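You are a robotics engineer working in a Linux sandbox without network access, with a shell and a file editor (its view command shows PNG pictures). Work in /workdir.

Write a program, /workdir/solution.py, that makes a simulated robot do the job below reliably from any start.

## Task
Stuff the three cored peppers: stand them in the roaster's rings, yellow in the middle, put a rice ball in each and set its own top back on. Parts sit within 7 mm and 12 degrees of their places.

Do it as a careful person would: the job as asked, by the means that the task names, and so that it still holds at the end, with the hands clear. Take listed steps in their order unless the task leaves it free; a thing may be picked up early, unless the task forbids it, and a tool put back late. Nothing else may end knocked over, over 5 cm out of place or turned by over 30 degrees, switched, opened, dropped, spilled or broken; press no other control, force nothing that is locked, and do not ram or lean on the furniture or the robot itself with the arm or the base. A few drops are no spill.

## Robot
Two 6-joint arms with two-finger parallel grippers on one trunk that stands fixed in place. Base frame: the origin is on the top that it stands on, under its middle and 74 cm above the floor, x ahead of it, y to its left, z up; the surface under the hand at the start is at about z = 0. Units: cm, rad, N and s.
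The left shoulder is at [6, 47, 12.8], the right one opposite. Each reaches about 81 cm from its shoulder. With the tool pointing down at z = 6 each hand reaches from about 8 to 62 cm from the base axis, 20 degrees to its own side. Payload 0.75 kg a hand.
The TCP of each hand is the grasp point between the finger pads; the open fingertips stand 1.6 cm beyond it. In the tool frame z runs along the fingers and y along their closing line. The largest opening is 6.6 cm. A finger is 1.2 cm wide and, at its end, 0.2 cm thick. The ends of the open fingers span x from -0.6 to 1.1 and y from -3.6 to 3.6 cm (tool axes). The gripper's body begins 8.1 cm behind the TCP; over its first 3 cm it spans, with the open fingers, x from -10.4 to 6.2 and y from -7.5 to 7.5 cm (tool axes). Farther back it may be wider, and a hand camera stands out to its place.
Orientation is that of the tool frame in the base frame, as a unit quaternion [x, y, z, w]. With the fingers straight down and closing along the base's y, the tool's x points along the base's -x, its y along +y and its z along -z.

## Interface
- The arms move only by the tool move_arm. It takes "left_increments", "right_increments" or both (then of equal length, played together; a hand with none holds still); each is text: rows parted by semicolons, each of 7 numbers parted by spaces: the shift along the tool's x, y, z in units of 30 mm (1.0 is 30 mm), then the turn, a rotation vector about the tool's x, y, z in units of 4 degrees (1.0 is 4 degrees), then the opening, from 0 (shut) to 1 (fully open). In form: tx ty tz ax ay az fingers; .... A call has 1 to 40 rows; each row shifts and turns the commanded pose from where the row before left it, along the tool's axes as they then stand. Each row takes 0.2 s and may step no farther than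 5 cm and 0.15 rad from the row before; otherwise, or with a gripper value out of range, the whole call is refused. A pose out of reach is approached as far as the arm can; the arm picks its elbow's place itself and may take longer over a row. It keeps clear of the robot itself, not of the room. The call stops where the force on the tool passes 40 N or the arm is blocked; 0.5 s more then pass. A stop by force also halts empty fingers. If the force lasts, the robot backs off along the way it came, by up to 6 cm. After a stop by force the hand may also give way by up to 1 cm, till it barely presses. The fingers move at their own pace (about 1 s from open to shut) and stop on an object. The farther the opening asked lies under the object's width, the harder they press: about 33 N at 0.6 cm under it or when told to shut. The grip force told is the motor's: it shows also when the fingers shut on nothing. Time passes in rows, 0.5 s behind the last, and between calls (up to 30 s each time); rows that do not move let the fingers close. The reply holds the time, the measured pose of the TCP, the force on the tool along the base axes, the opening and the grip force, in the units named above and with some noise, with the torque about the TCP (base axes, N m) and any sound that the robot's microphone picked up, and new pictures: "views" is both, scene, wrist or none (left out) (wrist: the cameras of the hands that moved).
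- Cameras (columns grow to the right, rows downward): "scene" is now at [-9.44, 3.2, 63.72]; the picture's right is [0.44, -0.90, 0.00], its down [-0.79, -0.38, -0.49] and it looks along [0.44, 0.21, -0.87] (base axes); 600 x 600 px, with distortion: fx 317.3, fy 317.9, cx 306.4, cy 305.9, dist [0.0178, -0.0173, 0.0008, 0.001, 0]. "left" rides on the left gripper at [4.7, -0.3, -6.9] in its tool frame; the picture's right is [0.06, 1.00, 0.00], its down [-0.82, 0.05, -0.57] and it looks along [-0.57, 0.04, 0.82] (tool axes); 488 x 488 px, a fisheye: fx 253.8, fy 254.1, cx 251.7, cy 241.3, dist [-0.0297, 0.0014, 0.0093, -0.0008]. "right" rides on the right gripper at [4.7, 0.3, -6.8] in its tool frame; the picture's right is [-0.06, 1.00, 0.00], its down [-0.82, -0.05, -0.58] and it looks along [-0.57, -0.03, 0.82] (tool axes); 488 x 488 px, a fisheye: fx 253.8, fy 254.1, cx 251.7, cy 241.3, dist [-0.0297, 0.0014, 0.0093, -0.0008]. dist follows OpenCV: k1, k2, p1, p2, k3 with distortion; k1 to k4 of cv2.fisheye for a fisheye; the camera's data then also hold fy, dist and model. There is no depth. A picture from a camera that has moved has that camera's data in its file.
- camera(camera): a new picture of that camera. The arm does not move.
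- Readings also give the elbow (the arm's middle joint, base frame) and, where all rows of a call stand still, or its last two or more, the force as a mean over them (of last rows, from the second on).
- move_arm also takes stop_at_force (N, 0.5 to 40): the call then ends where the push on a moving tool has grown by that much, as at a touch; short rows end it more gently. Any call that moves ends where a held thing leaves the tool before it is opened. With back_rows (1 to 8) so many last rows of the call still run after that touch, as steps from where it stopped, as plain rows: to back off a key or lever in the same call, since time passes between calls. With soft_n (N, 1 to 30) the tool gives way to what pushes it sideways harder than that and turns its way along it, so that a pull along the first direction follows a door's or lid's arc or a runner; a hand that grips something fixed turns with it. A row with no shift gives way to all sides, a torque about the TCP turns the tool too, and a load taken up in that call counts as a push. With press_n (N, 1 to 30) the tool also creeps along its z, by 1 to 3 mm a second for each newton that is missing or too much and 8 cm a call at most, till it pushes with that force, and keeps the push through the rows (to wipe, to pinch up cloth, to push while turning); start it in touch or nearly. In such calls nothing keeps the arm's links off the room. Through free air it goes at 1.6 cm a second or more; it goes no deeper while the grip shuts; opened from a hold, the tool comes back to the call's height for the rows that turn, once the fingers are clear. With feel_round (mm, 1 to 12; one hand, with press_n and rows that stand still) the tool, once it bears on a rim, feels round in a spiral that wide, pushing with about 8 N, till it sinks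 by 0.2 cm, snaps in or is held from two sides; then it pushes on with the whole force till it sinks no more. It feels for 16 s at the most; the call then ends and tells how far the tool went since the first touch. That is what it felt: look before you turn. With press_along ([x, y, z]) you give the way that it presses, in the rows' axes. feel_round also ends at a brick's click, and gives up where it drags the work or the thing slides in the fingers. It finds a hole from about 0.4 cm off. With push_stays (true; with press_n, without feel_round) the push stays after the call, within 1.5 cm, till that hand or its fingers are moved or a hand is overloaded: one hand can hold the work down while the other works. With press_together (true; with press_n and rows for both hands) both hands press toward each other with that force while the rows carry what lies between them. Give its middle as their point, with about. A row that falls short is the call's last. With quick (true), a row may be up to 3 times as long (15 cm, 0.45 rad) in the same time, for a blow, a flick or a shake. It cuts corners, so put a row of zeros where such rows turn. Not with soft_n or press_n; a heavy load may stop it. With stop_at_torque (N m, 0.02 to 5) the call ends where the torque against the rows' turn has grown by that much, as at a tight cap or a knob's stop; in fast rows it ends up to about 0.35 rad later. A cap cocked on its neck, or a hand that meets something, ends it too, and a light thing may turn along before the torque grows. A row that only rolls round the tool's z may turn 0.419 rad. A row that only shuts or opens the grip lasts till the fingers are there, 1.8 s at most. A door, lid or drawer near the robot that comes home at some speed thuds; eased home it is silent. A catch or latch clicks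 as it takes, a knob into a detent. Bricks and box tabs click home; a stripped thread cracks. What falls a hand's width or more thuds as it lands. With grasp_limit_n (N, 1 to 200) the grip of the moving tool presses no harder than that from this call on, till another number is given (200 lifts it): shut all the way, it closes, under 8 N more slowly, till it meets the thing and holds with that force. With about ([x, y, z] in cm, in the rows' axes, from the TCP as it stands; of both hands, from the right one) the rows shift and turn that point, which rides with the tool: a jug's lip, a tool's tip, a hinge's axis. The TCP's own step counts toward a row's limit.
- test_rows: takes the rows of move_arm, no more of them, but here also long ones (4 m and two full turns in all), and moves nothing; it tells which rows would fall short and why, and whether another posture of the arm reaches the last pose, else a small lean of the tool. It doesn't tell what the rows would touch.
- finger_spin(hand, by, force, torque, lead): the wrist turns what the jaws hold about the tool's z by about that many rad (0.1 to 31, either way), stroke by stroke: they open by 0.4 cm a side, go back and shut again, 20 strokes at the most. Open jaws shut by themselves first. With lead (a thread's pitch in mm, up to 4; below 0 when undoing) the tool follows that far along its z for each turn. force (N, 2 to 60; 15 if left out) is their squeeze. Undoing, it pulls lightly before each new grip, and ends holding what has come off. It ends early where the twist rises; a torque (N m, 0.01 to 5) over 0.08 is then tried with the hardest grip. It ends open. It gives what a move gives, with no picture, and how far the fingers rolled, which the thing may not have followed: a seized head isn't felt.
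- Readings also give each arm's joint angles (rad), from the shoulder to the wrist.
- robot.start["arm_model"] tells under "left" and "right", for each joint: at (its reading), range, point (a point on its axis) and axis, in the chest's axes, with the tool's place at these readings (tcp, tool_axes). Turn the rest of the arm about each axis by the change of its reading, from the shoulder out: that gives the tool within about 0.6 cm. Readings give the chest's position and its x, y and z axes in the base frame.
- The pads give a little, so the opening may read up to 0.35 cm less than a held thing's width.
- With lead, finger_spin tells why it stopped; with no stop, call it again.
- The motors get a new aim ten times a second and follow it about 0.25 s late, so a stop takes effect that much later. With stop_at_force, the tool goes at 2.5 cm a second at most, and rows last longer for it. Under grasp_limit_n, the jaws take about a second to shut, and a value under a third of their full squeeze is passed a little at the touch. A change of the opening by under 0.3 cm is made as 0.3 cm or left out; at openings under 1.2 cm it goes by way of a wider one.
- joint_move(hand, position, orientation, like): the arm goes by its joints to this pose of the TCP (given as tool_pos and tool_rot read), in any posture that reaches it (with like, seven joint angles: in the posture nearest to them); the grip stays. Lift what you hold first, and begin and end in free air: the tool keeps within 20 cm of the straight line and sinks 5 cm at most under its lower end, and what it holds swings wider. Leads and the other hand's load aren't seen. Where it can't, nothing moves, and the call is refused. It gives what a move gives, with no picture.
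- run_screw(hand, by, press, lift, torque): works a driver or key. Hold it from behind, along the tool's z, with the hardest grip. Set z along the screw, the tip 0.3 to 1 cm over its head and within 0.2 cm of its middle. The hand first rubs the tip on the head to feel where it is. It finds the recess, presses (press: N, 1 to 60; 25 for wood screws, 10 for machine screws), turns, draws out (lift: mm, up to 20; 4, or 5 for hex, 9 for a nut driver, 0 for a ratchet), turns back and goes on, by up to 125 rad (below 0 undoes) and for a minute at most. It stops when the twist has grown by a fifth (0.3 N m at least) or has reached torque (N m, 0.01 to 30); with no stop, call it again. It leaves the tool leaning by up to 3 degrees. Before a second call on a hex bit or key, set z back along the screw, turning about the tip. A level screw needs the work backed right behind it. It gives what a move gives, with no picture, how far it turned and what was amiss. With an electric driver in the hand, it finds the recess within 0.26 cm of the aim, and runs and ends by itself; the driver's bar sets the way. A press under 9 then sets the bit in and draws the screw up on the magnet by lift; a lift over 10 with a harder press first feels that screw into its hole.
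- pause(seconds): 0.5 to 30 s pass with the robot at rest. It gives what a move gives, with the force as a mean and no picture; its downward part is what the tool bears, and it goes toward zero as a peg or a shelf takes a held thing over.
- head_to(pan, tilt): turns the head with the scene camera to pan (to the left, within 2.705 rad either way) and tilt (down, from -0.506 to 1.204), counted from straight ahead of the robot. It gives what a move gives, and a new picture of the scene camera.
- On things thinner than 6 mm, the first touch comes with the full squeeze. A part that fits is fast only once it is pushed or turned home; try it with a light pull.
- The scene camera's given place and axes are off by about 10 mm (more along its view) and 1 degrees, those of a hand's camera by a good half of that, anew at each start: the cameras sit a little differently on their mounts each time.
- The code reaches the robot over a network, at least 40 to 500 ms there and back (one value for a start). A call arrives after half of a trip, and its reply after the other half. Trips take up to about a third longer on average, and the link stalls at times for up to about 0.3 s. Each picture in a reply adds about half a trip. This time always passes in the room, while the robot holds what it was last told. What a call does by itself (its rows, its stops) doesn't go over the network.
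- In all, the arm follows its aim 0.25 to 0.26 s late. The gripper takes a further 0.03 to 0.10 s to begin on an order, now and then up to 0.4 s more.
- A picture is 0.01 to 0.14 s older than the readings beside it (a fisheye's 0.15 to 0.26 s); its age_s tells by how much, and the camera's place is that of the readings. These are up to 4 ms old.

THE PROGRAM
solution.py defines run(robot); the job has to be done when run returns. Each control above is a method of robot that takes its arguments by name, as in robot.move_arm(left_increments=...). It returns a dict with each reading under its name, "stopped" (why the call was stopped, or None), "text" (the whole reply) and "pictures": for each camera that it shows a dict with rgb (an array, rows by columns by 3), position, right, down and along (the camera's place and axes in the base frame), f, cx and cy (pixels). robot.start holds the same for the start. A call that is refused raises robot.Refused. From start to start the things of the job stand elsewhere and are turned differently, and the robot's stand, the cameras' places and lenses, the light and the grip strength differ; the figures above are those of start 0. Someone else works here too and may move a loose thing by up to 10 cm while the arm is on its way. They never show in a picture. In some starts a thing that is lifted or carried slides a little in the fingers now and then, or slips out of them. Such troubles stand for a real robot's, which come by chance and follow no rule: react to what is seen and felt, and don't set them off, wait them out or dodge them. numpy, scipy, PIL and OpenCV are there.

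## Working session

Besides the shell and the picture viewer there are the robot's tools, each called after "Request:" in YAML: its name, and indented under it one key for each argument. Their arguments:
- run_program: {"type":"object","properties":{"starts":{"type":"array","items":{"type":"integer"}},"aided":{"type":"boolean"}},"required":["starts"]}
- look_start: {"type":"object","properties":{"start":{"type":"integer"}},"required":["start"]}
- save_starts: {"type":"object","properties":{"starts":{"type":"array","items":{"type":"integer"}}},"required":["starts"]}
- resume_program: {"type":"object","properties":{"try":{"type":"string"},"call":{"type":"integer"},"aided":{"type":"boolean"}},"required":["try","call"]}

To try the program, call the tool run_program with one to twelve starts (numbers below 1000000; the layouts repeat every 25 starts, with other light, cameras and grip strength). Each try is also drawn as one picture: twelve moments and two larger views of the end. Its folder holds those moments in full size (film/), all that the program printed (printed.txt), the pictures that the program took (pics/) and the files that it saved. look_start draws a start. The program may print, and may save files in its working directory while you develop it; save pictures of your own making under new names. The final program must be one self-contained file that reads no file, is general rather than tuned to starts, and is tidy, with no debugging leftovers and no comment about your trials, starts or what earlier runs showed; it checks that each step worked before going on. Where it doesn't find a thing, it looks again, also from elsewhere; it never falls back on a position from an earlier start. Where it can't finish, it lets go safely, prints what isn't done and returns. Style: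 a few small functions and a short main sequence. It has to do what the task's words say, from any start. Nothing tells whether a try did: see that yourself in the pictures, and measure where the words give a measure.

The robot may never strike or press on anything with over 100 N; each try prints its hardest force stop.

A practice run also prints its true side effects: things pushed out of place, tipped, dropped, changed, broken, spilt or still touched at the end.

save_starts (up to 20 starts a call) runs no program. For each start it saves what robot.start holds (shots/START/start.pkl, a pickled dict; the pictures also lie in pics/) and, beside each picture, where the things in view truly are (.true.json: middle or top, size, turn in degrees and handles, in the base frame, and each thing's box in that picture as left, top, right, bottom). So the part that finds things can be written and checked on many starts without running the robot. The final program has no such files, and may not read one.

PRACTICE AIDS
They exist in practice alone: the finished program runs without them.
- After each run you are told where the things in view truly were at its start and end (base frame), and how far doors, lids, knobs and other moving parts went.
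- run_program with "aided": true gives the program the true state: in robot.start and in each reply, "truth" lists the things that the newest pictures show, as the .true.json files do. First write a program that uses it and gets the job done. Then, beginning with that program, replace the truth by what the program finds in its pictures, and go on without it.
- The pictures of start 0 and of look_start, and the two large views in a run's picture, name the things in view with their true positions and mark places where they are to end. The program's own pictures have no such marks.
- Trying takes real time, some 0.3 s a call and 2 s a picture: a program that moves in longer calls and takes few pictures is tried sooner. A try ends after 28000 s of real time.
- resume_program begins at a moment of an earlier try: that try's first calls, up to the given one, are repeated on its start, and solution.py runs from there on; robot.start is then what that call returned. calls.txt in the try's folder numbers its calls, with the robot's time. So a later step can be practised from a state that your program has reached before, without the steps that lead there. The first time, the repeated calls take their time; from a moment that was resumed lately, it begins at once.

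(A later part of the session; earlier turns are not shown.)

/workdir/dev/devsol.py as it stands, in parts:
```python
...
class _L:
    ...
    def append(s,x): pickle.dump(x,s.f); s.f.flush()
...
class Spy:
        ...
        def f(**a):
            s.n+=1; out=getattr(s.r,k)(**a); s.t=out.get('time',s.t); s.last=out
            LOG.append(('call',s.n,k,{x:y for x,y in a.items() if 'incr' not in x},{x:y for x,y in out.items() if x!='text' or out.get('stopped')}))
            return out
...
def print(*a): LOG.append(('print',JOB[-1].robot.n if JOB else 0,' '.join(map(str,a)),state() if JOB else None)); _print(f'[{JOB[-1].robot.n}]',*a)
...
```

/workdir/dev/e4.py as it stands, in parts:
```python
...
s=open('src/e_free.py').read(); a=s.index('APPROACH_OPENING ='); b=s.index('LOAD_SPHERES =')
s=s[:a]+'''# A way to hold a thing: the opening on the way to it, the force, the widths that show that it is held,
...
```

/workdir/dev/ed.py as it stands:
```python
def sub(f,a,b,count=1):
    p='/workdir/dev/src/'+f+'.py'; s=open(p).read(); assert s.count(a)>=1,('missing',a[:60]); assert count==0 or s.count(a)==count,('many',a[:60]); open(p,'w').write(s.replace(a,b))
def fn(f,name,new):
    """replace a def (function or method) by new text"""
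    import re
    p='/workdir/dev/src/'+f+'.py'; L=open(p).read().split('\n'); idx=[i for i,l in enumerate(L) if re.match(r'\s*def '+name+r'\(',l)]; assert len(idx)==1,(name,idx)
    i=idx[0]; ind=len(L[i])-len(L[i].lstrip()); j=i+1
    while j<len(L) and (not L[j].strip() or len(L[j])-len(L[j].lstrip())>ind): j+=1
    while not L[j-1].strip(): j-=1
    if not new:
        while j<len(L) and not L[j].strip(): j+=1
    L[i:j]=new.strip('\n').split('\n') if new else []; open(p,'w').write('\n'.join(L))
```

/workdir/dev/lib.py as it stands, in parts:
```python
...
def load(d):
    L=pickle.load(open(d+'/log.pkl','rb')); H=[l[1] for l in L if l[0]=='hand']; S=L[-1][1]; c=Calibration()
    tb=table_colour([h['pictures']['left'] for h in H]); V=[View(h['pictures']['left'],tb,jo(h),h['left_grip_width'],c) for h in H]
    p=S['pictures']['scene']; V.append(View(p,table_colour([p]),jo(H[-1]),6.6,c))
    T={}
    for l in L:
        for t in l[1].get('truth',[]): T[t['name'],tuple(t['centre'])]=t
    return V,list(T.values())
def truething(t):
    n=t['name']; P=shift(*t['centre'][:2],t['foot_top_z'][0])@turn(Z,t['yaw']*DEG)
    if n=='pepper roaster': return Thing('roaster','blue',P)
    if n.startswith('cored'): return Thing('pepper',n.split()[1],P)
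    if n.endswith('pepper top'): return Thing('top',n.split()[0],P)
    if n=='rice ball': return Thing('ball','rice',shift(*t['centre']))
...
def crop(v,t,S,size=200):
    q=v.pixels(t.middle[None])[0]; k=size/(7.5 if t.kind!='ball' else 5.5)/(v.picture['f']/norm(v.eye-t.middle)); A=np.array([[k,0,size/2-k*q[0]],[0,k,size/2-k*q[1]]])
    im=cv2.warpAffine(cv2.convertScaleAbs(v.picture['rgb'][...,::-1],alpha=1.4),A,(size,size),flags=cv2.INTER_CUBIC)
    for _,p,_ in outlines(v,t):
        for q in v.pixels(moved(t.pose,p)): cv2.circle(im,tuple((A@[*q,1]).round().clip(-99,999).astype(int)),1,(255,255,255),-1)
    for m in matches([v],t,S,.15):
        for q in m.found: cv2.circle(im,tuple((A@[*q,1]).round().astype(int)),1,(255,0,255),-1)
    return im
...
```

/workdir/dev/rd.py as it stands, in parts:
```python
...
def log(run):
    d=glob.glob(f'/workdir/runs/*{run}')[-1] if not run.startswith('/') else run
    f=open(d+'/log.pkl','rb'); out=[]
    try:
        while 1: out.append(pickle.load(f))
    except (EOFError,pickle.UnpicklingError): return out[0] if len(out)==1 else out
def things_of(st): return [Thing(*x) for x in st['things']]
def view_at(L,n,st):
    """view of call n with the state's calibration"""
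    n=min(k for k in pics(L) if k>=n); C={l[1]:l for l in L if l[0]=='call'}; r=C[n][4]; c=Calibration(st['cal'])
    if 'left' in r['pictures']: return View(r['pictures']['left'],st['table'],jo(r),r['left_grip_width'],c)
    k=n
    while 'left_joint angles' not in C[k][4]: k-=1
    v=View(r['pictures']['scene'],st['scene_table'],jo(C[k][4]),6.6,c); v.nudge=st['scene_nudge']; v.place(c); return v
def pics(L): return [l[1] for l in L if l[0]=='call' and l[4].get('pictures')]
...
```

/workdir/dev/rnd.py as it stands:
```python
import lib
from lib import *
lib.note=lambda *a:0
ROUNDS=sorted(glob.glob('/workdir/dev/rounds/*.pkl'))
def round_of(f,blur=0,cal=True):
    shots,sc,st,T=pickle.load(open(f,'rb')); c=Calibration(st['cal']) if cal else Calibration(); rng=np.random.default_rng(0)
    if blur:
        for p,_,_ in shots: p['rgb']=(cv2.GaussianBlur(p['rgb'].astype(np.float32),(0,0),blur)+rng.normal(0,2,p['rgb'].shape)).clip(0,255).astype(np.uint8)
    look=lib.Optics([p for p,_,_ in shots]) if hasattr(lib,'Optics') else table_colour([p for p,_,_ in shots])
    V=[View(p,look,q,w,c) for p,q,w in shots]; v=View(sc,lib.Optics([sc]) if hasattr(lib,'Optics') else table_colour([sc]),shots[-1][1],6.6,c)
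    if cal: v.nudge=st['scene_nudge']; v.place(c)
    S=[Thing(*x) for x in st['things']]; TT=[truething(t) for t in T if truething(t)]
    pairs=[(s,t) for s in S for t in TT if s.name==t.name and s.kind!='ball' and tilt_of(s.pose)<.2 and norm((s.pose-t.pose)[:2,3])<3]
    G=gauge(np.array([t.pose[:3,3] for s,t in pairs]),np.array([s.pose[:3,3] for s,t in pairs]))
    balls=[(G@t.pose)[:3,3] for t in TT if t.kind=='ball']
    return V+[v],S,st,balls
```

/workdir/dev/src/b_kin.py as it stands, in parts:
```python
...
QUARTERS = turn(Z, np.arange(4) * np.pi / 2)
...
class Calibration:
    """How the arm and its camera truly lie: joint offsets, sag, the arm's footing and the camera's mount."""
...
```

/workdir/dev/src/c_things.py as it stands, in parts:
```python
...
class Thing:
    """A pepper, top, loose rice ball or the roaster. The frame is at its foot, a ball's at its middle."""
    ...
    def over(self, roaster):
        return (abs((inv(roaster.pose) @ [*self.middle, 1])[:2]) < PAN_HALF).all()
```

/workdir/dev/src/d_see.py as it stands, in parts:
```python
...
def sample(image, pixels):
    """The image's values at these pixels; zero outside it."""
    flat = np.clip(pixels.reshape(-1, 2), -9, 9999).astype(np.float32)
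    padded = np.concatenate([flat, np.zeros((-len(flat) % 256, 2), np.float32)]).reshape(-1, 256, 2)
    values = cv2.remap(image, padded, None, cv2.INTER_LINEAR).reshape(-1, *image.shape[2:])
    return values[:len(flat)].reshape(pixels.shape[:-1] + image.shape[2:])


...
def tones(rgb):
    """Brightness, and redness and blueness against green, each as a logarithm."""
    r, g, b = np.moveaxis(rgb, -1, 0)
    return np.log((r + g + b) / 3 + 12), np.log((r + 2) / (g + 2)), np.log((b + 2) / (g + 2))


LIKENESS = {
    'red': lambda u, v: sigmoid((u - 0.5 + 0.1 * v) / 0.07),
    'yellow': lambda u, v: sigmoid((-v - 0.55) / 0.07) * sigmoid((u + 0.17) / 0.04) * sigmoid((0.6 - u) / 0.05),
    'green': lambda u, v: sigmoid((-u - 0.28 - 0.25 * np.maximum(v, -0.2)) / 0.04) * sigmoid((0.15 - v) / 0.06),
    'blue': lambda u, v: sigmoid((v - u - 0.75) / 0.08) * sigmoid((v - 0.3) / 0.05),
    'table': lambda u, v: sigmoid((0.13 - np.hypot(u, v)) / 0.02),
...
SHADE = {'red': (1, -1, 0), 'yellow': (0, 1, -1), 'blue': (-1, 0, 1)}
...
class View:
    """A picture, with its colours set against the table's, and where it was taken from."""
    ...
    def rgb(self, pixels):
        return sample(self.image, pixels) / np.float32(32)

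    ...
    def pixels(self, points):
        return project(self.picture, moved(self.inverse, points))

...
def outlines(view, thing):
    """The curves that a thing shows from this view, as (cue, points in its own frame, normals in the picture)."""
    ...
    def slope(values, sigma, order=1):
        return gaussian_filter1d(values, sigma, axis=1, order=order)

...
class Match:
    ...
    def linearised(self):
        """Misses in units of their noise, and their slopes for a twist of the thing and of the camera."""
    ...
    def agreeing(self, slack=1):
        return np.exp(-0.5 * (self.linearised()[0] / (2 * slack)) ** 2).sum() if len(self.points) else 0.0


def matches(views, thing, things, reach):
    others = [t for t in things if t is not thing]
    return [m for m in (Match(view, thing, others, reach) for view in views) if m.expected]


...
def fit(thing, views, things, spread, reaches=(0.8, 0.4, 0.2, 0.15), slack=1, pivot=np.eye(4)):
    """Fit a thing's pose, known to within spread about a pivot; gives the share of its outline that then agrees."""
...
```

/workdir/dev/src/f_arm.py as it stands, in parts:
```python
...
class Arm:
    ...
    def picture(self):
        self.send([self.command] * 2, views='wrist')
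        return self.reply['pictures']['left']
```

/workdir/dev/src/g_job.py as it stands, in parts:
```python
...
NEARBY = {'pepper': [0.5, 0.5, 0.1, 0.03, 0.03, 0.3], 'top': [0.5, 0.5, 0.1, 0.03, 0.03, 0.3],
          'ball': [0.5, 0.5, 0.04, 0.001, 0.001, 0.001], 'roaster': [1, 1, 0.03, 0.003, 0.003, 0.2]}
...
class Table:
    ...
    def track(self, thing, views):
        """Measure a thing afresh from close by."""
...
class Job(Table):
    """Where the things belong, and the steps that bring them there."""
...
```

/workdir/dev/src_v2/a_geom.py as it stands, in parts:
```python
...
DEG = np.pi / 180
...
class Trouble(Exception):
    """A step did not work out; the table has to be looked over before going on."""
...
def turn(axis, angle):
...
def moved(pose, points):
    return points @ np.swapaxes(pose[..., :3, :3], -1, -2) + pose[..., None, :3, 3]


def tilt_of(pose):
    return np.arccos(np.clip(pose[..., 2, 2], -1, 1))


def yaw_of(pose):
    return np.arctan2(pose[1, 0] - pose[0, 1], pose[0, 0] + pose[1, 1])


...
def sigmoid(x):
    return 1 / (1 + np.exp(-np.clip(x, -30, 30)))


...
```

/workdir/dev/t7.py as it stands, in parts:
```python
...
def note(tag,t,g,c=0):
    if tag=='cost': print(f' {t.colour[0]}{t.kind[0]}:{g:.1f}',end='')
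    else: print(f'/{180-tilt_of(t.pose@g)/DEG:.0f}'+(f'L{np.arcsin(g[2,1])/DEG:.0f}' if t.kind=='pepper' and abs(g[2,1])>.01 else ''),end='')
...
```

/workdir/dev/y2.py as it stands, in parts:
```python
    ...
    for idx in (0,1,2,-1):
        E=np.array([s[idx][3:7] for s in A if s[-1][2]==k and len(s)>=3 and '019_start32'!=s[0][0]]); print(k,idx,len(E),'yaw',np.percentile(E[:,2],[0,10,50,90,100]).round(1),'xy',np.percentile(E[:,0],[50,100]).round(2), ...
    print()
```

```bash
cd /workdir/dev; cat > z2.py <<'E'
from rd import *
# crops of a thing in given calls with the state at call N: RUN N kind colour n...
L=log(sys.argv[1]); N=int(sys.argv[2]); st=[l for l in L if l[0]=='note' and l[1]>=N and l[2] not in('plan','cost')][0][6]; S=things_of(st)
t=[s for s in S if s.kind==sys.argv[3] and s.colour==sys.argv[4]][0]
ns=list(map(int,sys.argv[5:])) or [n for n in pics(L) if N-14<=n<=N]
ims=[]
for n in ns:
    v=view_at(L,n,st); im=crop(v,t,S,330); cv2.putText(im,str(n),(5,20),0,.7,(255,255,255),2); ims.append(im)
    print(n,[(m.expected,len(m.points),round(m.agreeing(),1),round(m.noise,2),np.round(np.percentile(m.linearised()[0]*m.noise/m.scale*10,[10,50,90]),1)) for m in matches([v],t,S,.15) if len(m.points)])
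while len(ims)%4: ims.append(ims[0]*0)
cv2.imwrite('t.png',np.vstack([np.hstack(ims[i:i+4]) for i in range(0,len(ims),4)]))
E
rm -f t.png; python z2.py 019_start38 350 top yellow 284 286 288 346 348 350
```

```text
284 [(28, 27, np.float64(25.6), np.float64(0.65), array([-0.5, -0.1,  0.1]))]
286 [(19, 9, np.float64(8.6), np.float64(0.64), array([-0.4, -0.1,  0.2]))]
288 [(24, 24, np.float64(23.1), np.float64(0.64), array([-0.3, -0. ,  0.3]))]
346 [(22, 5, np.float64(4.2), np.float64(0.6), array([-0.8, -0.6, -0.3]))]
348 [(22, 14, np.float64(7.3), np.float64(0.6), array([-1.8, -1.3,  0.1]))]
350 [(23, 13, np.float64(11.3), np.float64(0.6), array([-0.5,  0.4,  0.7]))][351 MB]
```

View /workdir/dev/t.png

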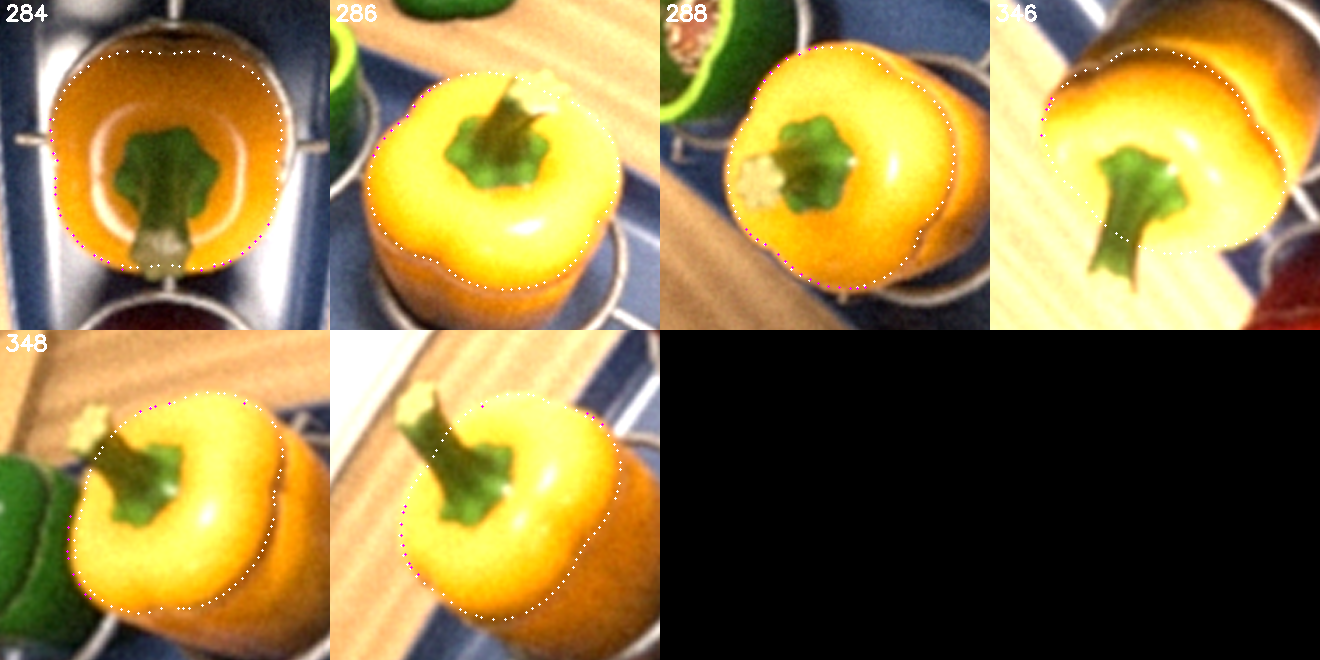

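```bash
cd /workdir/dev; cat > z3.py <<'E'
from rd import *
L=log('019_start38'); N=350; st=[l for l in L if l[0]=='note' and l[1]>=N and l[2] not in('plan','cost')][0][6]; S=things_of(st)
t=[s for s in S if s.kind=='top' and s.colour=='yellow'][0]; print(st['table'])
for n,ks in ((350,(8,14,20)),(346,(58,62)),(286,(20,28))):
    v=view_at(L,n,st); cue,P,Nn=outlines(v,t)[0]; px=v.pixels(moved(t.pose,P))
    for k in ks:
        ln=px[k]+np.arange(-12,9,2)[:,None]*Nn[k]; raw=sample(v.picture['rgb'],ln); b,u,w=tones(v.rgb(ln))
        print(n,k,'raw',raw[[0,3,5,7,10]].tolist()); print('   u',u); print('   v',w); print('   L',LIKENESS['yellow'](u,w))
E
python z3.py
```

```text
[1.26 1.   0.7 ]
350 8 raw [[65, 69, 8], [81, 70, 8], [75, 67, 8], [65, 62, 8], [105, 107, 41]]
   u [-0.27 -0.19 -0.11 -0.08 -0.09 -0.13 -0.13 -0.16 -0.2  -0.27 -0.24]
   v [-1.57 -2.11 -2.47 -1.86 -2.03 -1.66 -1.29 -1.46 -1.26 -0.94 -0.55]
   L [0.07 0.4  0.83 0.9  0.88 0.75 0.73 0.56 0.34 0.08 0.07]
350 14 raw [[213, 165, 40], [239, 186, 66], [247, 208, 102], [223, 172, 110], [213, 158, 102]]
   u [ 0.01  0.06  0.05  0.01 -0.04 -0.06 -0.02  0.02  0.03  0.05  0.06]
   v [-1.03 -0.95 -0.79 -0.66 -0.51 -0.36 -0.2  -0.09 -0.07 -0.1  -0.08]
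   L [0.99 0.99 0.96 0.81 0.36 0.06 0.01 0.   0.   0.   0.  ]
350 20 raw [[239, 185, 60], [242, 209, 98], [237, 196, 98], [227, 177, 119], [218, 168, 111]]
   u [ 0.02 -0.03 -0.07 -0.09 -0.08 -0.05 -0.01  0.02  0.02  0.03  0.03]
   v [-0.75 -0.6  -0.45 -0.4  -0.39 -0.33 -0.16 -0.06 -0.04 -0.03 -0.05]
   L [0.93 0.66 0.19 0.09 0.08 0.04 0.   0.   0.   0.   0.  ]
346 58 raw [[96, 115, 30], [89, 92, 20], [84, 85, 19], [78, 83, 22], [109, 118, 40]]
   u [-0.4  -0.34 -0.28 -0.25 -0.25 -0.23 -0.23 -0.28 -0.29 -0.32 -0.3 ]
   v [-0.99 -1.08 -1.11 -1.16 -1.11 -1.1  -0.99 -0.92 -0.86 -0.79 -0.68]
   L [0.   0.02 0.06 0.11 0.12 0.2  0.19 0.06 0.04 0.02 0.04]
346 62 raw [[84, 100, 26], [89, 89, 26], [153, 137, 52], [224, 178, 114], [240, 192, 135]]
   u [-0.4  -0.36 -0.29 -0.22 -0.17 -0.12 -0.06 -0.01 -0.01 -0.03 -0.01]
   v [-0.95 -0.85 -0.78 -0.85 -0.89 -0.58 -0.34 -0.12 -0.01  0.02 -0.  ]
   L [0.   0.01 0.05 0.23 0.52 0.48 0.04 0.   0.   0.   0.  ]
286 20 raw [[71, 62, 10], [187, 174, 92], [173, 154, 71], [202, 168, 100], [209, 155, 102]]
   u [-0.1  -0.19 -0.2  -0.15 -0.13 -0.11 -0.09 -0.05  0.02  0.06  0.06]
   v [-1.44 -1.05 -0.52 -0.31 -0.32 -0.4  -0.3  -0.16 -0.1  -0.08 -0.07]
   L [0.85 0.35 0.12 0.02 0.03 0.08 0.02 0.   0.   0.   0.  ]
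286 28 raw [[251, 194, 66], [250, 211, 93], [252, 214, 113], [222, 171, 110], [211, 155, 98]]
   u [ 0.02 -0.   -0.03 -0.06 -0.07 -0.07 -0.04  0.03  0.06  0.08  0.07]
   v [-0.7  -0.62 -0.51 -0.47 -0.42 -0.28 -0.13 -0.08 -0.06 -0.07 -0.1 ]
   L [0.89 0.72 0.34 0.22 0.12 0.02 0.   0.   0.   0.   0.  ][349 MB]
```

```bash
cd /workdir/dev; cat vy.py; cat y1.py; ls /workdir/runs | sed 's/_start.*//' | uniq -c | tr '\n' ' '; df -h /workdir | tail -1
```

```text
from rd import *
def true_of(C,n,th):
    name={'pepper':f'cored {th.colour} pepper','top':f'{th.colour} pepper top','ball':'rice ball','roaster':'pepper roaster'}[th.kind]
    c=(th.pose@[0,0,{'pepper':2.75,'top':1.95,'ball':.25,'roaster':1.6}[th.kind],1])[:3]
    T=[t for t in C[n][4].get('truth',[]) if t['name']==name]
    return c,min(T,key=lambda t:norm(c-t['centre'])) if T else None
w=lambda a:(a+45)%90-45
if __name__=='__main__':
  for run in sys.argv[1:]:
    L=log(run); C={l[1]:l for l in L if l[0]=='call'}; after=False; out=run
    for l in L:
        if l[0]!='note': continue
        _,n,tag,i,a,b,st,t=l
        if tag=='put': after=things_of(st)[i].kind!='ball'; continue
        if tag=='track' and after:
            after=False; S=things_of(st); th=S[i]; sup=S[0] if th.kind=='pepper' else [x for x in S if x.kind=='pepper' and x.colour==th.colour][0]
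            (c,T),(cs,TS)=true_of(C,n,th),true_of(C,n,sup)
            if not(T and TS): continue
            def off(c,cs,yaw):
                d=turn(Z,-yaw)[:2,:2]@(np.array(c)-cs)[:2]
                if th.kind=='pepper': d[0]-=8.22*np.round(d[0]/8.22)
                return (d*10).round().astype(int)
            out+=f'\n {n} {th.colour[0]}{th.kind[0]} est {off(c,cs,yaw_of(S[0].pose))} y{w((yaw_of(th.pose)-yaw_of(sup.pose))/DEG):.0f} t{tilt_of(th.pose)/DEG:.0f} true {off(T["centre"],TS["centre"],yaw_of(S[0].pose))} y{w(T["yaw"]-TS["yaw"]):.0f} t{T["tilt"]}'
    print(out.replace('\n',' |'))
from rnd import *
import multiprocessing as mp
class FakeArm: pass
def one(f):
    notes,shots=pickle.load(open(f,'rb')); out=[]; grip=None; seq=[]
    for l,ns in notes:
        st=l[6]; S=[Thing(*x) for x in st['things']]; t=S[l[3]]; n=ns[-1]
        if l[2]=='track' and st['held'] is None:
            if seq: out.append(seq)
            grip=None; seq=[]
        if l[2]!='hold' or t.kind=='ball': continue
        c=Calibration(st['cal']); pic,q,w,T=shots[n]
        if t.kind=='top' and w>3: continue
        j=Job.__new__(Job); j.arm=FakeArm(); j.arm.tool=c.tool(q); j.arm.width=w; j.things=S; j.held=t; first=grip is None
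        if first: grip=st['grip']; mem={}
        j.__dict__.update(mem); j.grip=grip; t.pose=j.arm.tool@grip
        if BLUR: pic['rgb']=(cv2.GaussianBlur(pic['rgb'].astype(np.float32),(0,0),BLUR)+np.random.default_rng(n).normal(0,2.5,pic['rgb'].shape)).clip(0,255).astype(np.uint8)
        v=View(pic,st['table'],q,w,c); j.look=lambda:v
        if first and hasattr(j,'take_hold'): j.take_hold(t)
        try: j.check_hold()
        except Trouble: pass
        grip=j.grip; mem={k:x for k,x in j.__dict__.items() if k.startswith('grip_')}
        tr=[x for x in T if truething(x).name==t.name]; ro=[x for x in T if 'roaster' in x['name']]
        if tr and ro and tr[0]['tilt']<25:
            R=truething(ro[0]).pose; E=S[0].pose; G=min((E@Q@inv(R) for Q in QUARTERS[::2]),key=lambda g:abs(yaw_of(g)))
            if norm(G[:2,3])>4: continue
            e=(t.pose@[0,0,{'top':1.95,'pepper':2.75}[t.kind],1]-G@[*tr[0]['centre'],1])[:3]; y=((yaw_of(t.pose)-yaw_of(G))/DEG-tr[0]['yaw']+45)%90-45
            seq.append((f[6:-4],n,t.colour[0]+t.kind[0],norm(e[:2]),e[2],y,tilt_of(t.pose)/DEG-tr[0]['tilt'],t.middle[2]))
    return out
BLUR=float(sys.argv[1]); lib.KK=eval(sys.argv[2]) if len(sys.argv)>2 else 0
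with mp.Pool(2) as p: A=sum(p.map(one,sorted(glob.glob('close/*.pkl')),1),[])
pickle.dump(A,open('y1.pkl','wb'))
for k in ('p','t'):
    for name,idx in (('last',-1),):
        E=np.array([s[idx][3:7] for s in A if s[-1][2][1]==k and len(s)>=3]); print(k,name,len(E),'xy',np.percentile(E[:,0],[50,95,100]),'z',np.percentile(E[:,1],[0,50,100]),'yaw',np.percentile(abs(E[:,2]),[50,90,97,100]).round(1),'tilt',np.percentile(abs(E[:,3]),[50,95,100]).round(1))
for s in A:
    if abs(s[-1][5])>6 or s[-1][3]>.4: print(s[0][:3],' '.join(f'{x[3]*10:.0f}/{x[5]:.0f}' for x in s),end='; ')
      2 008       9 009       1 010       4 011       1 012       1 013       4 014       1 015       8 016      10 017      10 018      10 019 /dev/vda        252G  9.9G   72G  13% /
```

```bash
cd /workdir/dev; cat x6.py; cat > z4.py <<'E'
# replay of post-placement tracks vs truth
from rnd import *
import multiprocessing as mp
w45=lambda a:(a+45)%90-45
def one(f):
    notes,shots=pickle.load(open(f,'rb')); out=[]
    for l,ns in notes:
        st=l[6]; S=[Thing(*x) for x in st['things']]
        if l[2]!='track' or st['held'] is not None or len(ns)<2: continue
        t=S[l[3]]
        if t.kind not in('top','pepper') or not t.over(S[0]): continue
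        c=Calibration(st['cal']); V=[]; T=[]
        for n in ns:
            pic,q,w,TT=shots[n]; T+=TT; pic=dict(pic)
            if BLUR: pic['rgb']=(cv2.GaussianBlur(pic['rgb'].astype(np.float32),(0,0),BLUR)+np.random.default_rng(n).normal(0,2.5,pic['rgb'].shape)).clip(0,255).astype(np.uint8)
            V.append(View(pic,st['table'],q,w,c))
        tr=[x for x in T if truething(x).name==t.name]; ro=[x for x in T if 'roaster' in x['name']]
        if not(tr and ro): continue
        R=truething(ro[0]).pose; E=S[0].pose; G=min((E@Q@inv(R) for Q in QUARTERS[::2]),key=lambda g:abs(yaw_of(g)))
        if norm(G[:2,3])>4: continue
        for dy in DY:
            t.pose=l[4]@turn(Z,dy*DEG)
            j=Job.__new__(Job); j.things=S; sh=[]; lib.note=lambda tag,th=None,a=None,b=None: sh.append(b)
            try: j.track(t,V)
            except Trouble: pass
            e=(t.pose@[0,0,{'top':1.95,'pepper':2.75}[t.kind],1]-G@[*tr[0]['centre'],1])[:3]; y=w45((yaw_of(t.pose)-yaw_of(G))/DEG-tr[0]['yaw'])
            out.append((f[6:-4],ns[-1],t.colour[0]+t.kind[0],norm(e[:2]),e[2],y,tilt_of(t.pose)/DEG-tr[0]['tilt'],(sh or [-1])[-1],w45((yaw_of(l[4])-yaw_of(G))/DEG+dy-tr[0]['yaw'])))
    return out
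BLUR=float(sys.argv[1]); DY=eval(sys.argv[2]) if len(sys.argv)>2 else (0,)
with mp.Pool(2) as p: A=sum(p.map(one,sorted(glob.glob('close/*.pkl')),1),[])
for k in ('yp','rp','gp','yt','rt','gt'):
    E=np.array([s[3:] for s in A if s[2]==k]); print(k,len(E),'xy',np.percentile(E[:,0],[50,95,100]),'z',np.percentile(E[:,1],[0,50,100]),'yaw',np.percentile(abs(E[:,2]),[50,90,97,100]).round(1),'tilt',np.percentile(abs(E[:,3]),[50,95,100]).round(1),'share',np.percentile(E[:,4],[0,10,50]))
print([(s[0][4:],s[1],s[2],round(s[8]),round(s[5]),round(float(s[7]),2)) for s in A if abs(s[5])>5 or s[7]<.5][:25])
E
export OMP_NUM_THREADS=1 OPENBLAS_NUM_THREADS=1; time python z4.py 0; python z4.py 0 "(-12,12)"; python z4.py 0.8 "(-12,12)"
```

```text
# cache close-ups: (tag, picture, joints, width, state, index)
from rd import *
import os
os.makedirs('close',exist_ok=True)
for d in sorted(glob.glob('/workdir/runs/01[7-9]_*')+glob.glob('/workdir/runs/0[2-9]*_*')):
    f='close/'+d.split('/')[-1]+'.pkl'
    if os.path.exists(f): continue
    L=log(d); C={l[1]:l for l in L if l[0]=='call'}; P=pics(L); notes=[]; shots={}; seen=set()
    for l in L:
        if l[0]=='note' and l[2] in('track','hold','into','confirm') and l[3] is not None and (l[1],l[2],l[3]) not in seen and l[1]>P[12]:
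            seen.add((l[1],l[2],l[3])); ns=[n for n in P if n<=l[1]][-4:]; notes.append((l,ns))
            for n in ns:
                r=C[n][4]
                if 'left' in r['pictures']: shots[n]=(r['pictures']['left'],jo(r),r['left_grip_width'],[t for t in r.get('truth',[]) if truething(t)])
    pickle.dump((notes,shots),open(f,'wb'))multiprocessing.pool.RemoteTraceback: 
"""
Traceback (most recent call last):
  File "/workdir/dev/z4.py", line 14, in one
    pic,q,w,TT=shots[n]; T+=TT; pic=dict(pic)
               ~~~~~^^^
KeyError: 267
"""

The above exception was the direct cause of the following exception:

Traceback (most recent call last):
  File "/workdir/dev/z4.py", line 30, in <module>
    with mp.Pool(2) as p: A=sum(p.map(one,sorted(glob.glob('close/*.pkl')),1),[])
                                ~~~~~^^^^^^^^^^^^^^^^^^^^^^^^^^^^^^^^^^^^^^^^
KeyError: 267

real	0m16.705s
user	0m27.248s
sys	0m4.437s
multiprocessing.pool.RemoteTraceback: 
"""
Traceback (most recent call last):
  File "/workdir/dev/z4.py", line 14, in one
    pic,q,w,TT=shots[n]; T+=TT; pic=dict(pic)
               ~~~~~^^^
KeyError: 267
"""

The above exception was the direct cause of the following exception:

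Traceback (most recent call last):
  File "/workdir/dev/z4.py", line 30, in <module>
    with mp.Pool(2) as p: A=sum(p.map(one,sorted(glob.glob('close/*.pkl')),1),[])
                                ~~~~~^^^^^^^^^^^^^^^^^^^^^^^^^^^^^^^^^^^^^^^^
KeyError: 267
multiprocessing.pool.RemoteTraceback: 
"""
Traceback (most recent call last):
  File "/workdir/dev/z4.py", line 14, in one
    pic,q,w,TT=shots[n]; T+=TT; pic=dict(pic)
               ~~~~~^^^
KeyError: 267
"""

The above exception was the direct cause of the following exception:

Traceback (most recent call last):
  File "/workdir/dev/z4.py", line 30, in <module>
    with mp.Pool(2) as p: A=sum(p.map(one,sorted(glob.glob('close/*.pkl')),1),[])
                                ~~~~~^^^^^^^^^^^^^^^^^^^^^^^^^^^^^^^^^^^^^^^^
KeyError: 267
```

```bash
cd /workdir/dev; python - <<'E'
s=open('z4.py').read()
s=s.replace("""    for l,ns in notes:
""","""    for (l0,_),(l,ns) in zip(notes,notes[1:]):
""").replace("""or len(ns)<2: continue
        t=S[l[3]]
""","""or l0[2]!='hold' or l0[3]!=l[3]: continue
        t=S[l[3]]; ns=ns[-3:] if t.kind=='top' else ns[-2:]
        if any(n not in shots for n in ns): continue
""")
open('z4.py','w').write(s)
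E
export OMP_NUM_THREADS=1 OPENBLAS_NUM_THREADS=1; time python z4.py 0 2>&1 | tail -8; python z4.py 0 "(-12,12)" 2>&1 | tail -8; python z4.py 0.8 "(-12,12)" 2>&1 | tail -8
```

```text
yp 32 xy [0.1  0.21 0.22] z [-0.21 -0.06  0.09] yaw [0.5 1.3 1.9 2. ] tilt [0.7 1.4 1.6] share [0.54 0.64 0.76]
rp 33 xy [0.09 0.21 0.49] z [-0.15 -0.04  0.12] yaw [0.4 1.  1.2 2. ] tilt [0.7 1.5 1.6] share [0.6  0.67 0.75]
gp 31 xy [0.09 0.26 0.29] z [-0.24 -0.09  0.01] yaw [0.3 1.4 1.6 1.8] tilt [0.6 1.4 2.3] share [0.77 0.82 0.86]
yt 29 xy [0.08 0.19 0.23] z [-0.14 -0.    0.14] yaw [0.8 1.5 2.1 3.5] tilt [0.4 1.1 1.2] share [0.55 0.6  0.76]
rt 29 xy [0.1  0.2  0.27] z [-0.09  0.01  0.18] yaw [0.8 1.6 2.2 2.8] tilt [0.6 1.  1.1] share [0.68 0.73 0.79]
gt 42 xy [0.14 0.27 0.35] z [-0.13 -0.01  0.12] yaw [1.3 3.5 5.5 8.6] tilt [0.3 0.5 0.5] share [0.72 0.75 0.78]
[('start32', 548, 'gt', 17, 6, 0.73), ('start32', 602, 'gt', 16, 9, 0.75)]
yp 64 xy [0.09 0.21 0.22] z [-0.21 -0.06  0.09] yaw [0.5 1.4 1.8 2.2] tilt [0.6 1.4 1.5] share [0.53 0.64 0.75]
rp 66 xy [0.09 0.22 0.49] z [-0.16 -0.04  0.12] yaw [0.4 1.  1.2 2. ] tilt [0.7 1.6 1.6] share [0.6  0.68 0.74]
gp 62 xy [0.1  0.27 0.29] z [-0.23 -0.09  0.01] yaw [0.4 1.4 1.6 2.5] tilt [0.6 1.4 2.3] share [0.76 0.82 0.86]
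yt 58 xy [0.08 0.19 0.24] z [-0.14 -0.01  0.14] yaw [0.9 1.9 3.1 3.7] tilt [0.4 1.1 1.2] share [0.53 0.59 0.76]
rt 58 xy [0.1  0.21 0.27] z [-0.09  0.01  0.18] yaw [0.7 2.1 3.1 3.5] tilt [0.6 0.9 1.1] share [0.67 0.73 0.79]
gt 84 xy [0.14 0.28 0.36] z [-0.13 -0.01  0.12] yaw [ 1.8  8.9 17.4 23.8] tilt [0.2 0.6 1. ] share [0.64 0.72 0.77]
[('start11', 324, 'gt', -23, -6, 0.79), ('start21', 347, 'gt', -13, -5, 0.77), ('start31', 335, 'gt', -11, -6, 0.75), ('start32', 326, 'gt', 26, 17, 0.64), ('start32', 352, 'gt', 32, 24, 0.66), ('start32', 434, 'gt', 29, 18, 0.72), ('start32', 463, 'gt', 26, 10, 0.72), ('start32', 490, 'gt', 29, 11, 0.72), ('start32', 521, 'gt', 25, 10, 0.73), ('start32', 548, 'gt', 5, 5, 0.74), ('start32', 548, 'gt', 29, 19, 0.66), ('start32', 574, 'gt', 27, 9, 0.72), ('start32', 602, 'gt', 28, 17, 0.7), ('start35', 327, 'gt', -16, -8, 0.69), ('start49', 340, 'gt', 7, 5, 0.78)]
yp 64 xy [0.1  0.21 0.22] z [-0.22 -0.06  0.09] yaw [0.5 1.4 1.7 2.2] tilt [0.8 1.6 1.7] share [0.53 0.62 0.74]
rp 66 xy [0.1  0.22 0.5 ] z [-0.16 -0.04  0.11] yaw [0.5 1.  1.2 2.2] tilt [0.8 1.3 1.7] share [0.58 0.65 0.73]
gp 62 xy [0.1  0.27 0.29] z [-0.24 -0.09  0.01] yaw [0.4 1.2 1.5 1.9] tilt [0.6 1.9 2.5] share [0.74 0.82 0.85]
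yt 58 xy [0.09 0.19 0.24] z [-0.15 -0.    0.15] yaw [0.8 2.1 3.4 3.7] tilt [0.5 1.1 1.2] share [0.53 0.59 0.75]
rt 58 xy [0.11 0.22 0.27] z [-0.09  0.01  0.18] yaw [0.8 2.6 3.  4. ] tilt [0.5 0.9 1.1] share [0.65 0.71 0.78]
gt 84 xy [0.13 0.28 0.35] z [-0.14 -0.01  0.12] yaw [ 1.8  8.3 16.5 22.8] tilt [0.2 0.6 0.9] share [0.64 0.72 0.77]
[('start11', 324, 'gt', -23, -7, 0.78), ('start14', 540, 'gt', 10, 6, 0.73), ('start21', 347, 'gt', -13, -5, 0.76), ('start31', 335, 'gt', -11, -6, 0.75), ('start32', 326, 'gt', 26, 17, 0.64), ('start32', 352, 'gt', 32, 23, 0.64), ('start32', 379, 'gt', 26, 7, 0.73), ('start32', 434, 'gt', 29, 16, 0.71), ('start32', 463, 'gt', 26, 7, 0.73), ('start32', 490, 'gt', 29, 9, 0.73), ('start32', 521, 'gt', 25, 10, 0.71), ('start32', 548, 'gt', 29, 16, 0.68), ('start32', 574, 'gt', 27, 11, 0.71), ('start32', 602, 'gt', 28, 18, 0.7), ('start35', 327, 'gt', -16, -9, 0.68)]
real	0m10.070s
user	0m16.637s
sys	0m2.691s
```

```bash
cd /workdir/dev; rm -f t.png; python - <<'E'
from rd import *
L=log('019_start32'); ims=[]
for N in (352,602):
    l=[l for l in L if l[0]=='note' and l[1]==N and l[2]=='track'][0]; st=l[6]; S=things_of(st); t=S[l[3]]
    for n in [n for n in pics(L) if n<=N][-3:]:
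        v=view_at(L,n,st); v.picture=dict(v.picture,rgb=(255*(v.picture['rgb']/255)**.7).astype(np.uint8)); im=crop(v,t,S,440); cv2.putText(im,str(n),(5,20),0,.7,(255,255,255),2); ims.append(im)
cv2.imwrite('t.png',np.vstack([np.hstack(ims[i:i+3]) for i in range(0,len(ims),3)]))
E
```

```text
(no output)
```

View /workdir/dev/t.png

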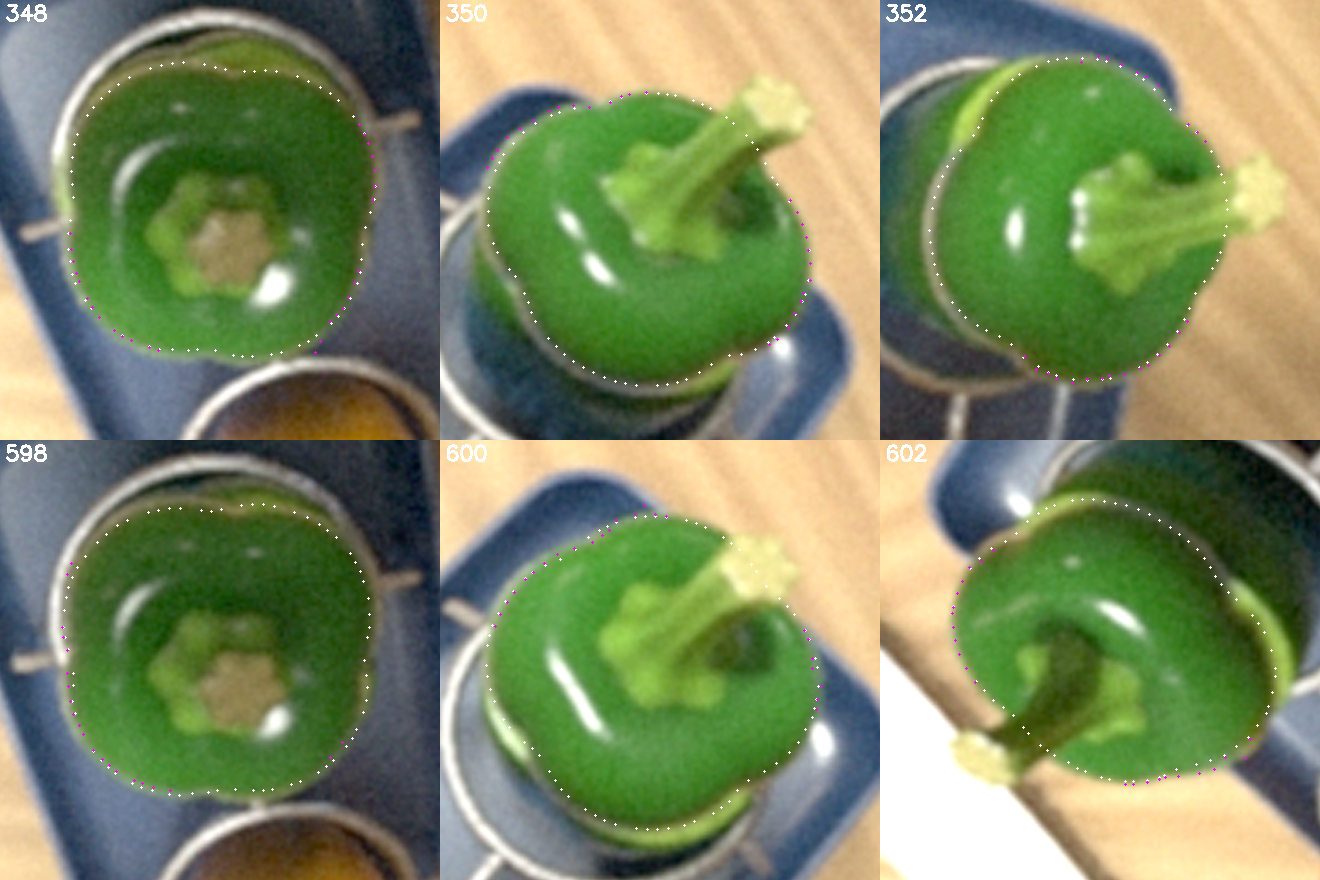

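```bash
cd /workdir/dev; cp -r src src_v3; python - <<'E'
from ed import *
fn('g_job','track','''
    def track(self, thing, views, turns=(0,)):
        """Measure a thing afresh from close by, starting from each of these turns about its axis."""
        if sum(m.expected for m in matches(views, thing, self.things, 0.2)) < 12:
            return
        before, fits = thing.pose, []
        for angle in turns:
            thing.pose = before @ turn(Z, angle * DEG)
            fits.append((fit(thing, views, self.things, NEARBY[thing.kind], (1.0, 0.5, 0.25, 0.15)), thing.pose))
        share, thing.pose = max(fits, key=lambda result: result[0])
        note('track', thing, before, share)
        if share < 0.42 or norm((thing.pose - before)[:3, 3]) > 1.5:
            thing.pose = before
            raise Trouble(f'the {thing.name} is not where it was')
''')
E
sed -i 's/try: j.track(t,V)/try: j.track(t,V,TURNS)/; s/^BLUR=float/TURNS=eval(sys.argv[3]) if len(sys.argv)>3 else (0,)\nBLUR=float/' z4.py
export OMP_NUM_THREADS=1 OPENBLAS_NUM_THREADS=1;  python z4.py 0 "(0,)" "(-18,0,18)" 2>&1 | tail -4; python z4.py 0 "(-12,12)" "(-18,0,18)" 2>&1 | tail -4; python z4.py 0.8 "(-12,12)" "(-30,-15,0,15,30,45)" 2>&1 | tail -4
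```

```text
yt 29 xy [0.08 0.19 0.23] z [-0.14 -0.01  0.14] yaw [1.  1.9 3.1 3.4] tilt [0.5 1.1 1.2] share [0.55 0.61 0.76]
rt 29 xy [0.1  0.2  0.27] z [-0.09  0.01  0.18] yaw [0.8 2.2 2.9 3.3] tilt [0.6 1.  1.1] share [0.68 0.74 0.79]
gt 42 xy [0.14 0.27 0.35] z [-0.13 -0.01  0.12] yaw [1.2 3.5 4.6 5.4] tilt [0.2 0.5 1. ] share [0.72 0.75 0.78]
[('start49', 340, 'gt', -5, 5, 0.79)]
yt 58 xy [0.08 0.19 0.24] z [-0.14 -0.01  0.14] yaw [0.8 1.9 2.5 3.2] tilt [0.4 1.1 1.2] share [0.53 0.61 0.76]
rt 58 xy [0.1  0.21 0.27] z [-0.09  0.01  0.18] yaw [0.7 2.1 3.4 4.2] tilt [0.5 1.  1. ] share [0.68 0.73 0.79]
gt 84 xy [0.14 0.28 0.36] z [-0.13 -0.    0.13] yaw [1.3 4.1 5.2 8.5] tilt [0.2 0.6 1. ] share [0.73 0.75 0.78]
[('start21', 347, 'gt', -13, -5, 0.77), ('start21', 347, 'gt', 11, -5, 0.77), ('start37', 505, 'gt', 8, 8, 0.76), ('start32', 548, 'gt', 5, 5, 0.74), ('start32', 602, 'gt', 28, 7, 0.74), ('start49', 340, 'gt', 7, 5, 0.78)]
yt 58 xy [0.08 0.19 0.24] z [-0.14 -0.    0.16] yaw [0.7 2.3 3.3 3.6] tilt [0.5 1.2 1.4] share [0.53 0.62 0.76]
rt 58 xy [0.11 0.23 0.27] z [-0.09  0.01  0.18] yaw [1.  2.8 3.6 4. ] tilt [0.5 1.  1.1] share [0.66 0.73 0.79]
gt 84 xy [0.13 0.28 0.34] z [-0.13 -0.01  0.12] yaw [1.3 3.9 6.7 9.7] tilt [0.2 0.5 1. ] share [0.73 0.75 0.78]
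[('start21', 347, 'gt', -13, -5, 0.76), ('start21', 347, 'gt', 11, -6, 0.76), ('start37', 505, 'gt', -16, 7, 0.76), ('start37', 505, 'gt', 8, 8, 0.75), ('start32', 602, 'gt', 4, 10, 0.74), ('start49', 340, 'gt', -17, 5, 0.79), ('start49', 340, 'gt', 7, 6, 0.79)]
```

```bash
cd /workdir/dev; grep -n "def track" -A14 src/g_job.py | head -20; grep -n "def inspect" -A12 src/g_job.py; grep -n "def edge_strength" -A26 src/d_see.py
```

```text
177:    def track(self, thing, views, turns=(0,)):
178-        """Measure a thing afresh from close by, starting from each of these turns about its axis."""
179-        if sum(m.expected for m in matches(views, thing, self.things, 0.2)) < 12:
180-            return
181-        before, fits = thing.pose, []
182-        for angle in turns:
183-            thing.pose = before @ turn(Z, angle * DEG)
184-            fits.append((fit(thing, views, self.things, NEARBY[thing.kind], (1.0, 0.5, 0.25, 0.15)), thing.pose))
185-        share, thing.pose = max(fits, key=lambda result: result[0])
186-        note('track', thing, before, share)
187-        if share < 0.42 or norm((thing.pose - before)[:3, 3]) > 1.5:
188-            thing.pose = before
189-            raise Trouble(f'the {thing.name} is not where it was')
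190-
191-    def check_hold(self):
396:    def inspect(self, thing, support):
397-        """See how a thing that was just let go has come to rest."""
398-        views = self.look_at(thing.middle, 1 + (thing.kind == 'top'), [self.look()])
399-        if support and thing.kind == 'ball':
400-            look_into(support, views, self.things)
401-            if not support.filled:
402-                raise Trouble('the rice ball is not in the pepper')
403-        else:
404-            self.track(thing, views)
405-            if thing.kind == 'top':
406-                face_stem(thing, views)
407-
408-    def back_off(self):
184:def edge_strength(view, cue, lines):
185-    """Along search lines that run outward: how much each spot looks like the edge, and a sharper measure."""
186-    def slope(values, sigma, order=1):
187-        return gaussian_filter1d(values, sigma, axis=1, order=order)
188-
189-    rgb = view.rgb(lines)
190-    brightness, u, v = tones(rgb)
191-    if cue == 'wire':
192-        strength = 70 * slope(v - u, 3, 2)
193-        return strength, strength
194-    if cue == 'hollow':
195-        return 14 * slope(brightness, 2), slope(brightness, 1.5)
196-    if cue in SHADE:
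197-        return -7.5 * slope(LIKENESS[cue](u, v), 3), -slope(rgb @ SHADE[cue], 1.5)
198-    # Grains are patchy and green skin mirrors the table: take the best edge just beyond where they show.
199-    if cue == 'rice':
200-        contrast = 14 * norm(slope(np.stack([0.35 * brightness, 2 * u, 2 * v], -1), 2.5), axis=2)
201-        likeness = slope(view.likeness(cue, lines), 5, 0)
202-        inside = 0.3 + 0.7 * np.max([np.roll(likeness, k, 1) for k in (6, 14, 22)], 0)
203-        return 1.3 * contrast / (contrast + 0.5) * inside * (1 - np.roll(likeness, -10, 1)), contrast
204-    change, likeness = norm(slope(rgb, 1.8), axis=2), slope(LIKENESS[cue](u, v), 1.5, 0)
205-    contrast = 18 * change / (slope(rgb, 4, 0).mean(2) + 8)
206-    inside = np.max([np.roll(likeness, k, 1) * (1 - k / 70) for k in (4, 9, 15, 22)], 0)
207-    return 1.5 * contrast / (contrast + 0.7) * inside * (1 - np.roll(likeness, -4, 1)), change
208-
209-
210-class Match:
```

```bash
cd /workdir/dev; python - <<'E'
from ed import *
sub('d_see',"""    if cue in SHADE:
        return -7.5 * slope(LIKENESS[cue](u, v), 3), -slope(rgb @ SHADE[cue], 1.5)
""","""    if cue in SHADE:
        likeness, fading = LIKENESS[cue](u, v), -slope(rgb @ SHADE[cue], 1.5)
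        strength = -7.5 * slope(likeness, 3)
        if cue == 'yellow':
            inside = np.max([np.roll(slope(likeness, 1.5, 0), k, 1) for k in (4, 9, 15)], 0)
            strength = np.maximum(strength, -7.5 * slope(sigmoid((-v - 0.27) / 0.05), 3) * inside)
        return strength, fading
""")
sub('g_job',"""            self.track(thing, views)
            if thing.kind == 'top':""","""            self.track(thing, views, (0, -18, 18))
            if thing.kind == 'top':""")
E
export OMP_NUM_THREADS=1 OPENBLAS_NUM_THREADS=1;  python z4.py 0 "(0,)" "(0,-18,18)" 2>&1 | tail -7;  python z4.py 0.8 "(0,)" "(0,-18,18)" 2>&1 | tail -7; python z2.py 019_start38 350 top yellow 284 286 288 346 348 350; python y1.py 0 | head -2
```

```text
yp 32 xy [0.1  0.21 0.22] z [-0.18 -0.04  0.09] yaw [0.5 1.3 1.8 2.3] tilt [0.6 1.3 1.5] share [0.59 0.7  0.79]
rp 33 xy [0.09 0.21 0.49] z [-0.14 -0.04  0.12] yaw [0.4 1.  1.2 2. ] tilt [0.7 1.6 1.6] share [0.6  0.68 0.75]
gp 31 xy [0.09 0.26 0.29] z [-0.24 -0.09  0.01] yaw [0.4 1.4 1.9 2.9] tilt [0.6 1.4 2.3] share [0.77 0.82 0.86]
yt 29 xy [0.08 0.19 0.23] z [-0.07 -0.    0.14] yaw [0.6 1.8 2.6 3. ] tilt [0.4 1.2 1.2] share [0.58 0.64 0.77]
rt 29 xy [0.1  0.2  0.27] z [-0.09  0.01  0.18] yaw [0.8 2.2 2.9 3.3] tilt [0.6 1.  1.1] share [0.68 0.74 0.79]
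gt 42 xy [0.14 0.27 0.35] z [-0.13 -0.01  0.12] yaw [1.2 3.5 4.6 5.4] tilt [0.2 0.5 1. ] share [0.72 0.75 0.78]
[('start49', 340, 'gt', -5, 5, 0.79)]
yp 32 xy [0.11 0.21 0.22] z [-0.19 -0.04  0.09] yaw [0.4 1.1 1.9 2.3] tilt [0.8 1.4 1.4] share [0.58 0.68 0.78]
rp 33 xy [0.1  0.22 0.5 ] z [-0.16 -0.04  0.11] yaw [0.5 1.2 1.4 2. ] tilt [0.7 1.3 1.7] share [0.58 0.66 0.74]
gp 31 xy [0.09 0.25 0.29] z [-0.24 -0.09  0.01] yaw [0.4 1.2 1.5 2.5] tilt [0.6 1.8 2.5] share [0.76 0.82 0.86]
yt 29 xy [0.08 0.19 0.23] z [-0.08 -0.01  0.17] yaw [0.6 2.6 3.1 3.2] tilt [0.4 1.1 1.4] share [0.55 0.62 0.76]
rt 29 xy [0.1  0.2  0.26] z [-0.09  0.01  0.18] yaw [0.7 2.6 3.7 3.9] tilt [0.5 0.9 1. ] share [0.66 0.73 0.78]
gt 42 xy [0.13 0.26 0.34] z [-0.13 -0.01  0.12] yaw [0.8 3.3 7.  8.9] tilt [0.3 0.5 1. ] share [0.73 0.74 0.78]
[('start21', 347, 'gt', -1, -6, 0.76), ('start37', 505, 'gt', -4, 7, 0.76), ('start32', 602, 'gt', 16, 9, 0.74), ('start49', 340, 'gt', -5, 5, 0.79)]
284 [(28, 28, np.float64(26.1), np.float64(0.65), array([-0.6, -0.1,  0.1]))]
286 [(19, 12, np.float64(10.3), np.float64(0.64), array([-0.3,  0.1,  0.9]))]
288 [(24, 24, np.float64(23.1), np.float64(0.64), array([-0.3, -0. ,  0.3]))]
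346 [(22, 8, np.float64(7.1), np.float64(0.6), array([-0.7, -0.3,  0.1]))]
348 [(22, 15, np.float64(8.3), np.float64(0.6), array([-1.8, -1.3,  0.1]))]
350 [(23, 17, np.float64(13.4), np.float64(0.6), array([-0.5,  0.5,  1.2]))]
p last 97 xy [0.13 0.33 0.45] z [-0.3  -0.06  0.17] yaw [0.7 1.9 2.6 5.5] tilt [1.  3.7 4.5]
t last 103 xy [0.15 0.28 0.41] z [-0.36 -0.    0.27] yaw [1.5 3.7 4.6 8.3] tilt [1.9 5.1 7.6][351 MB]
```

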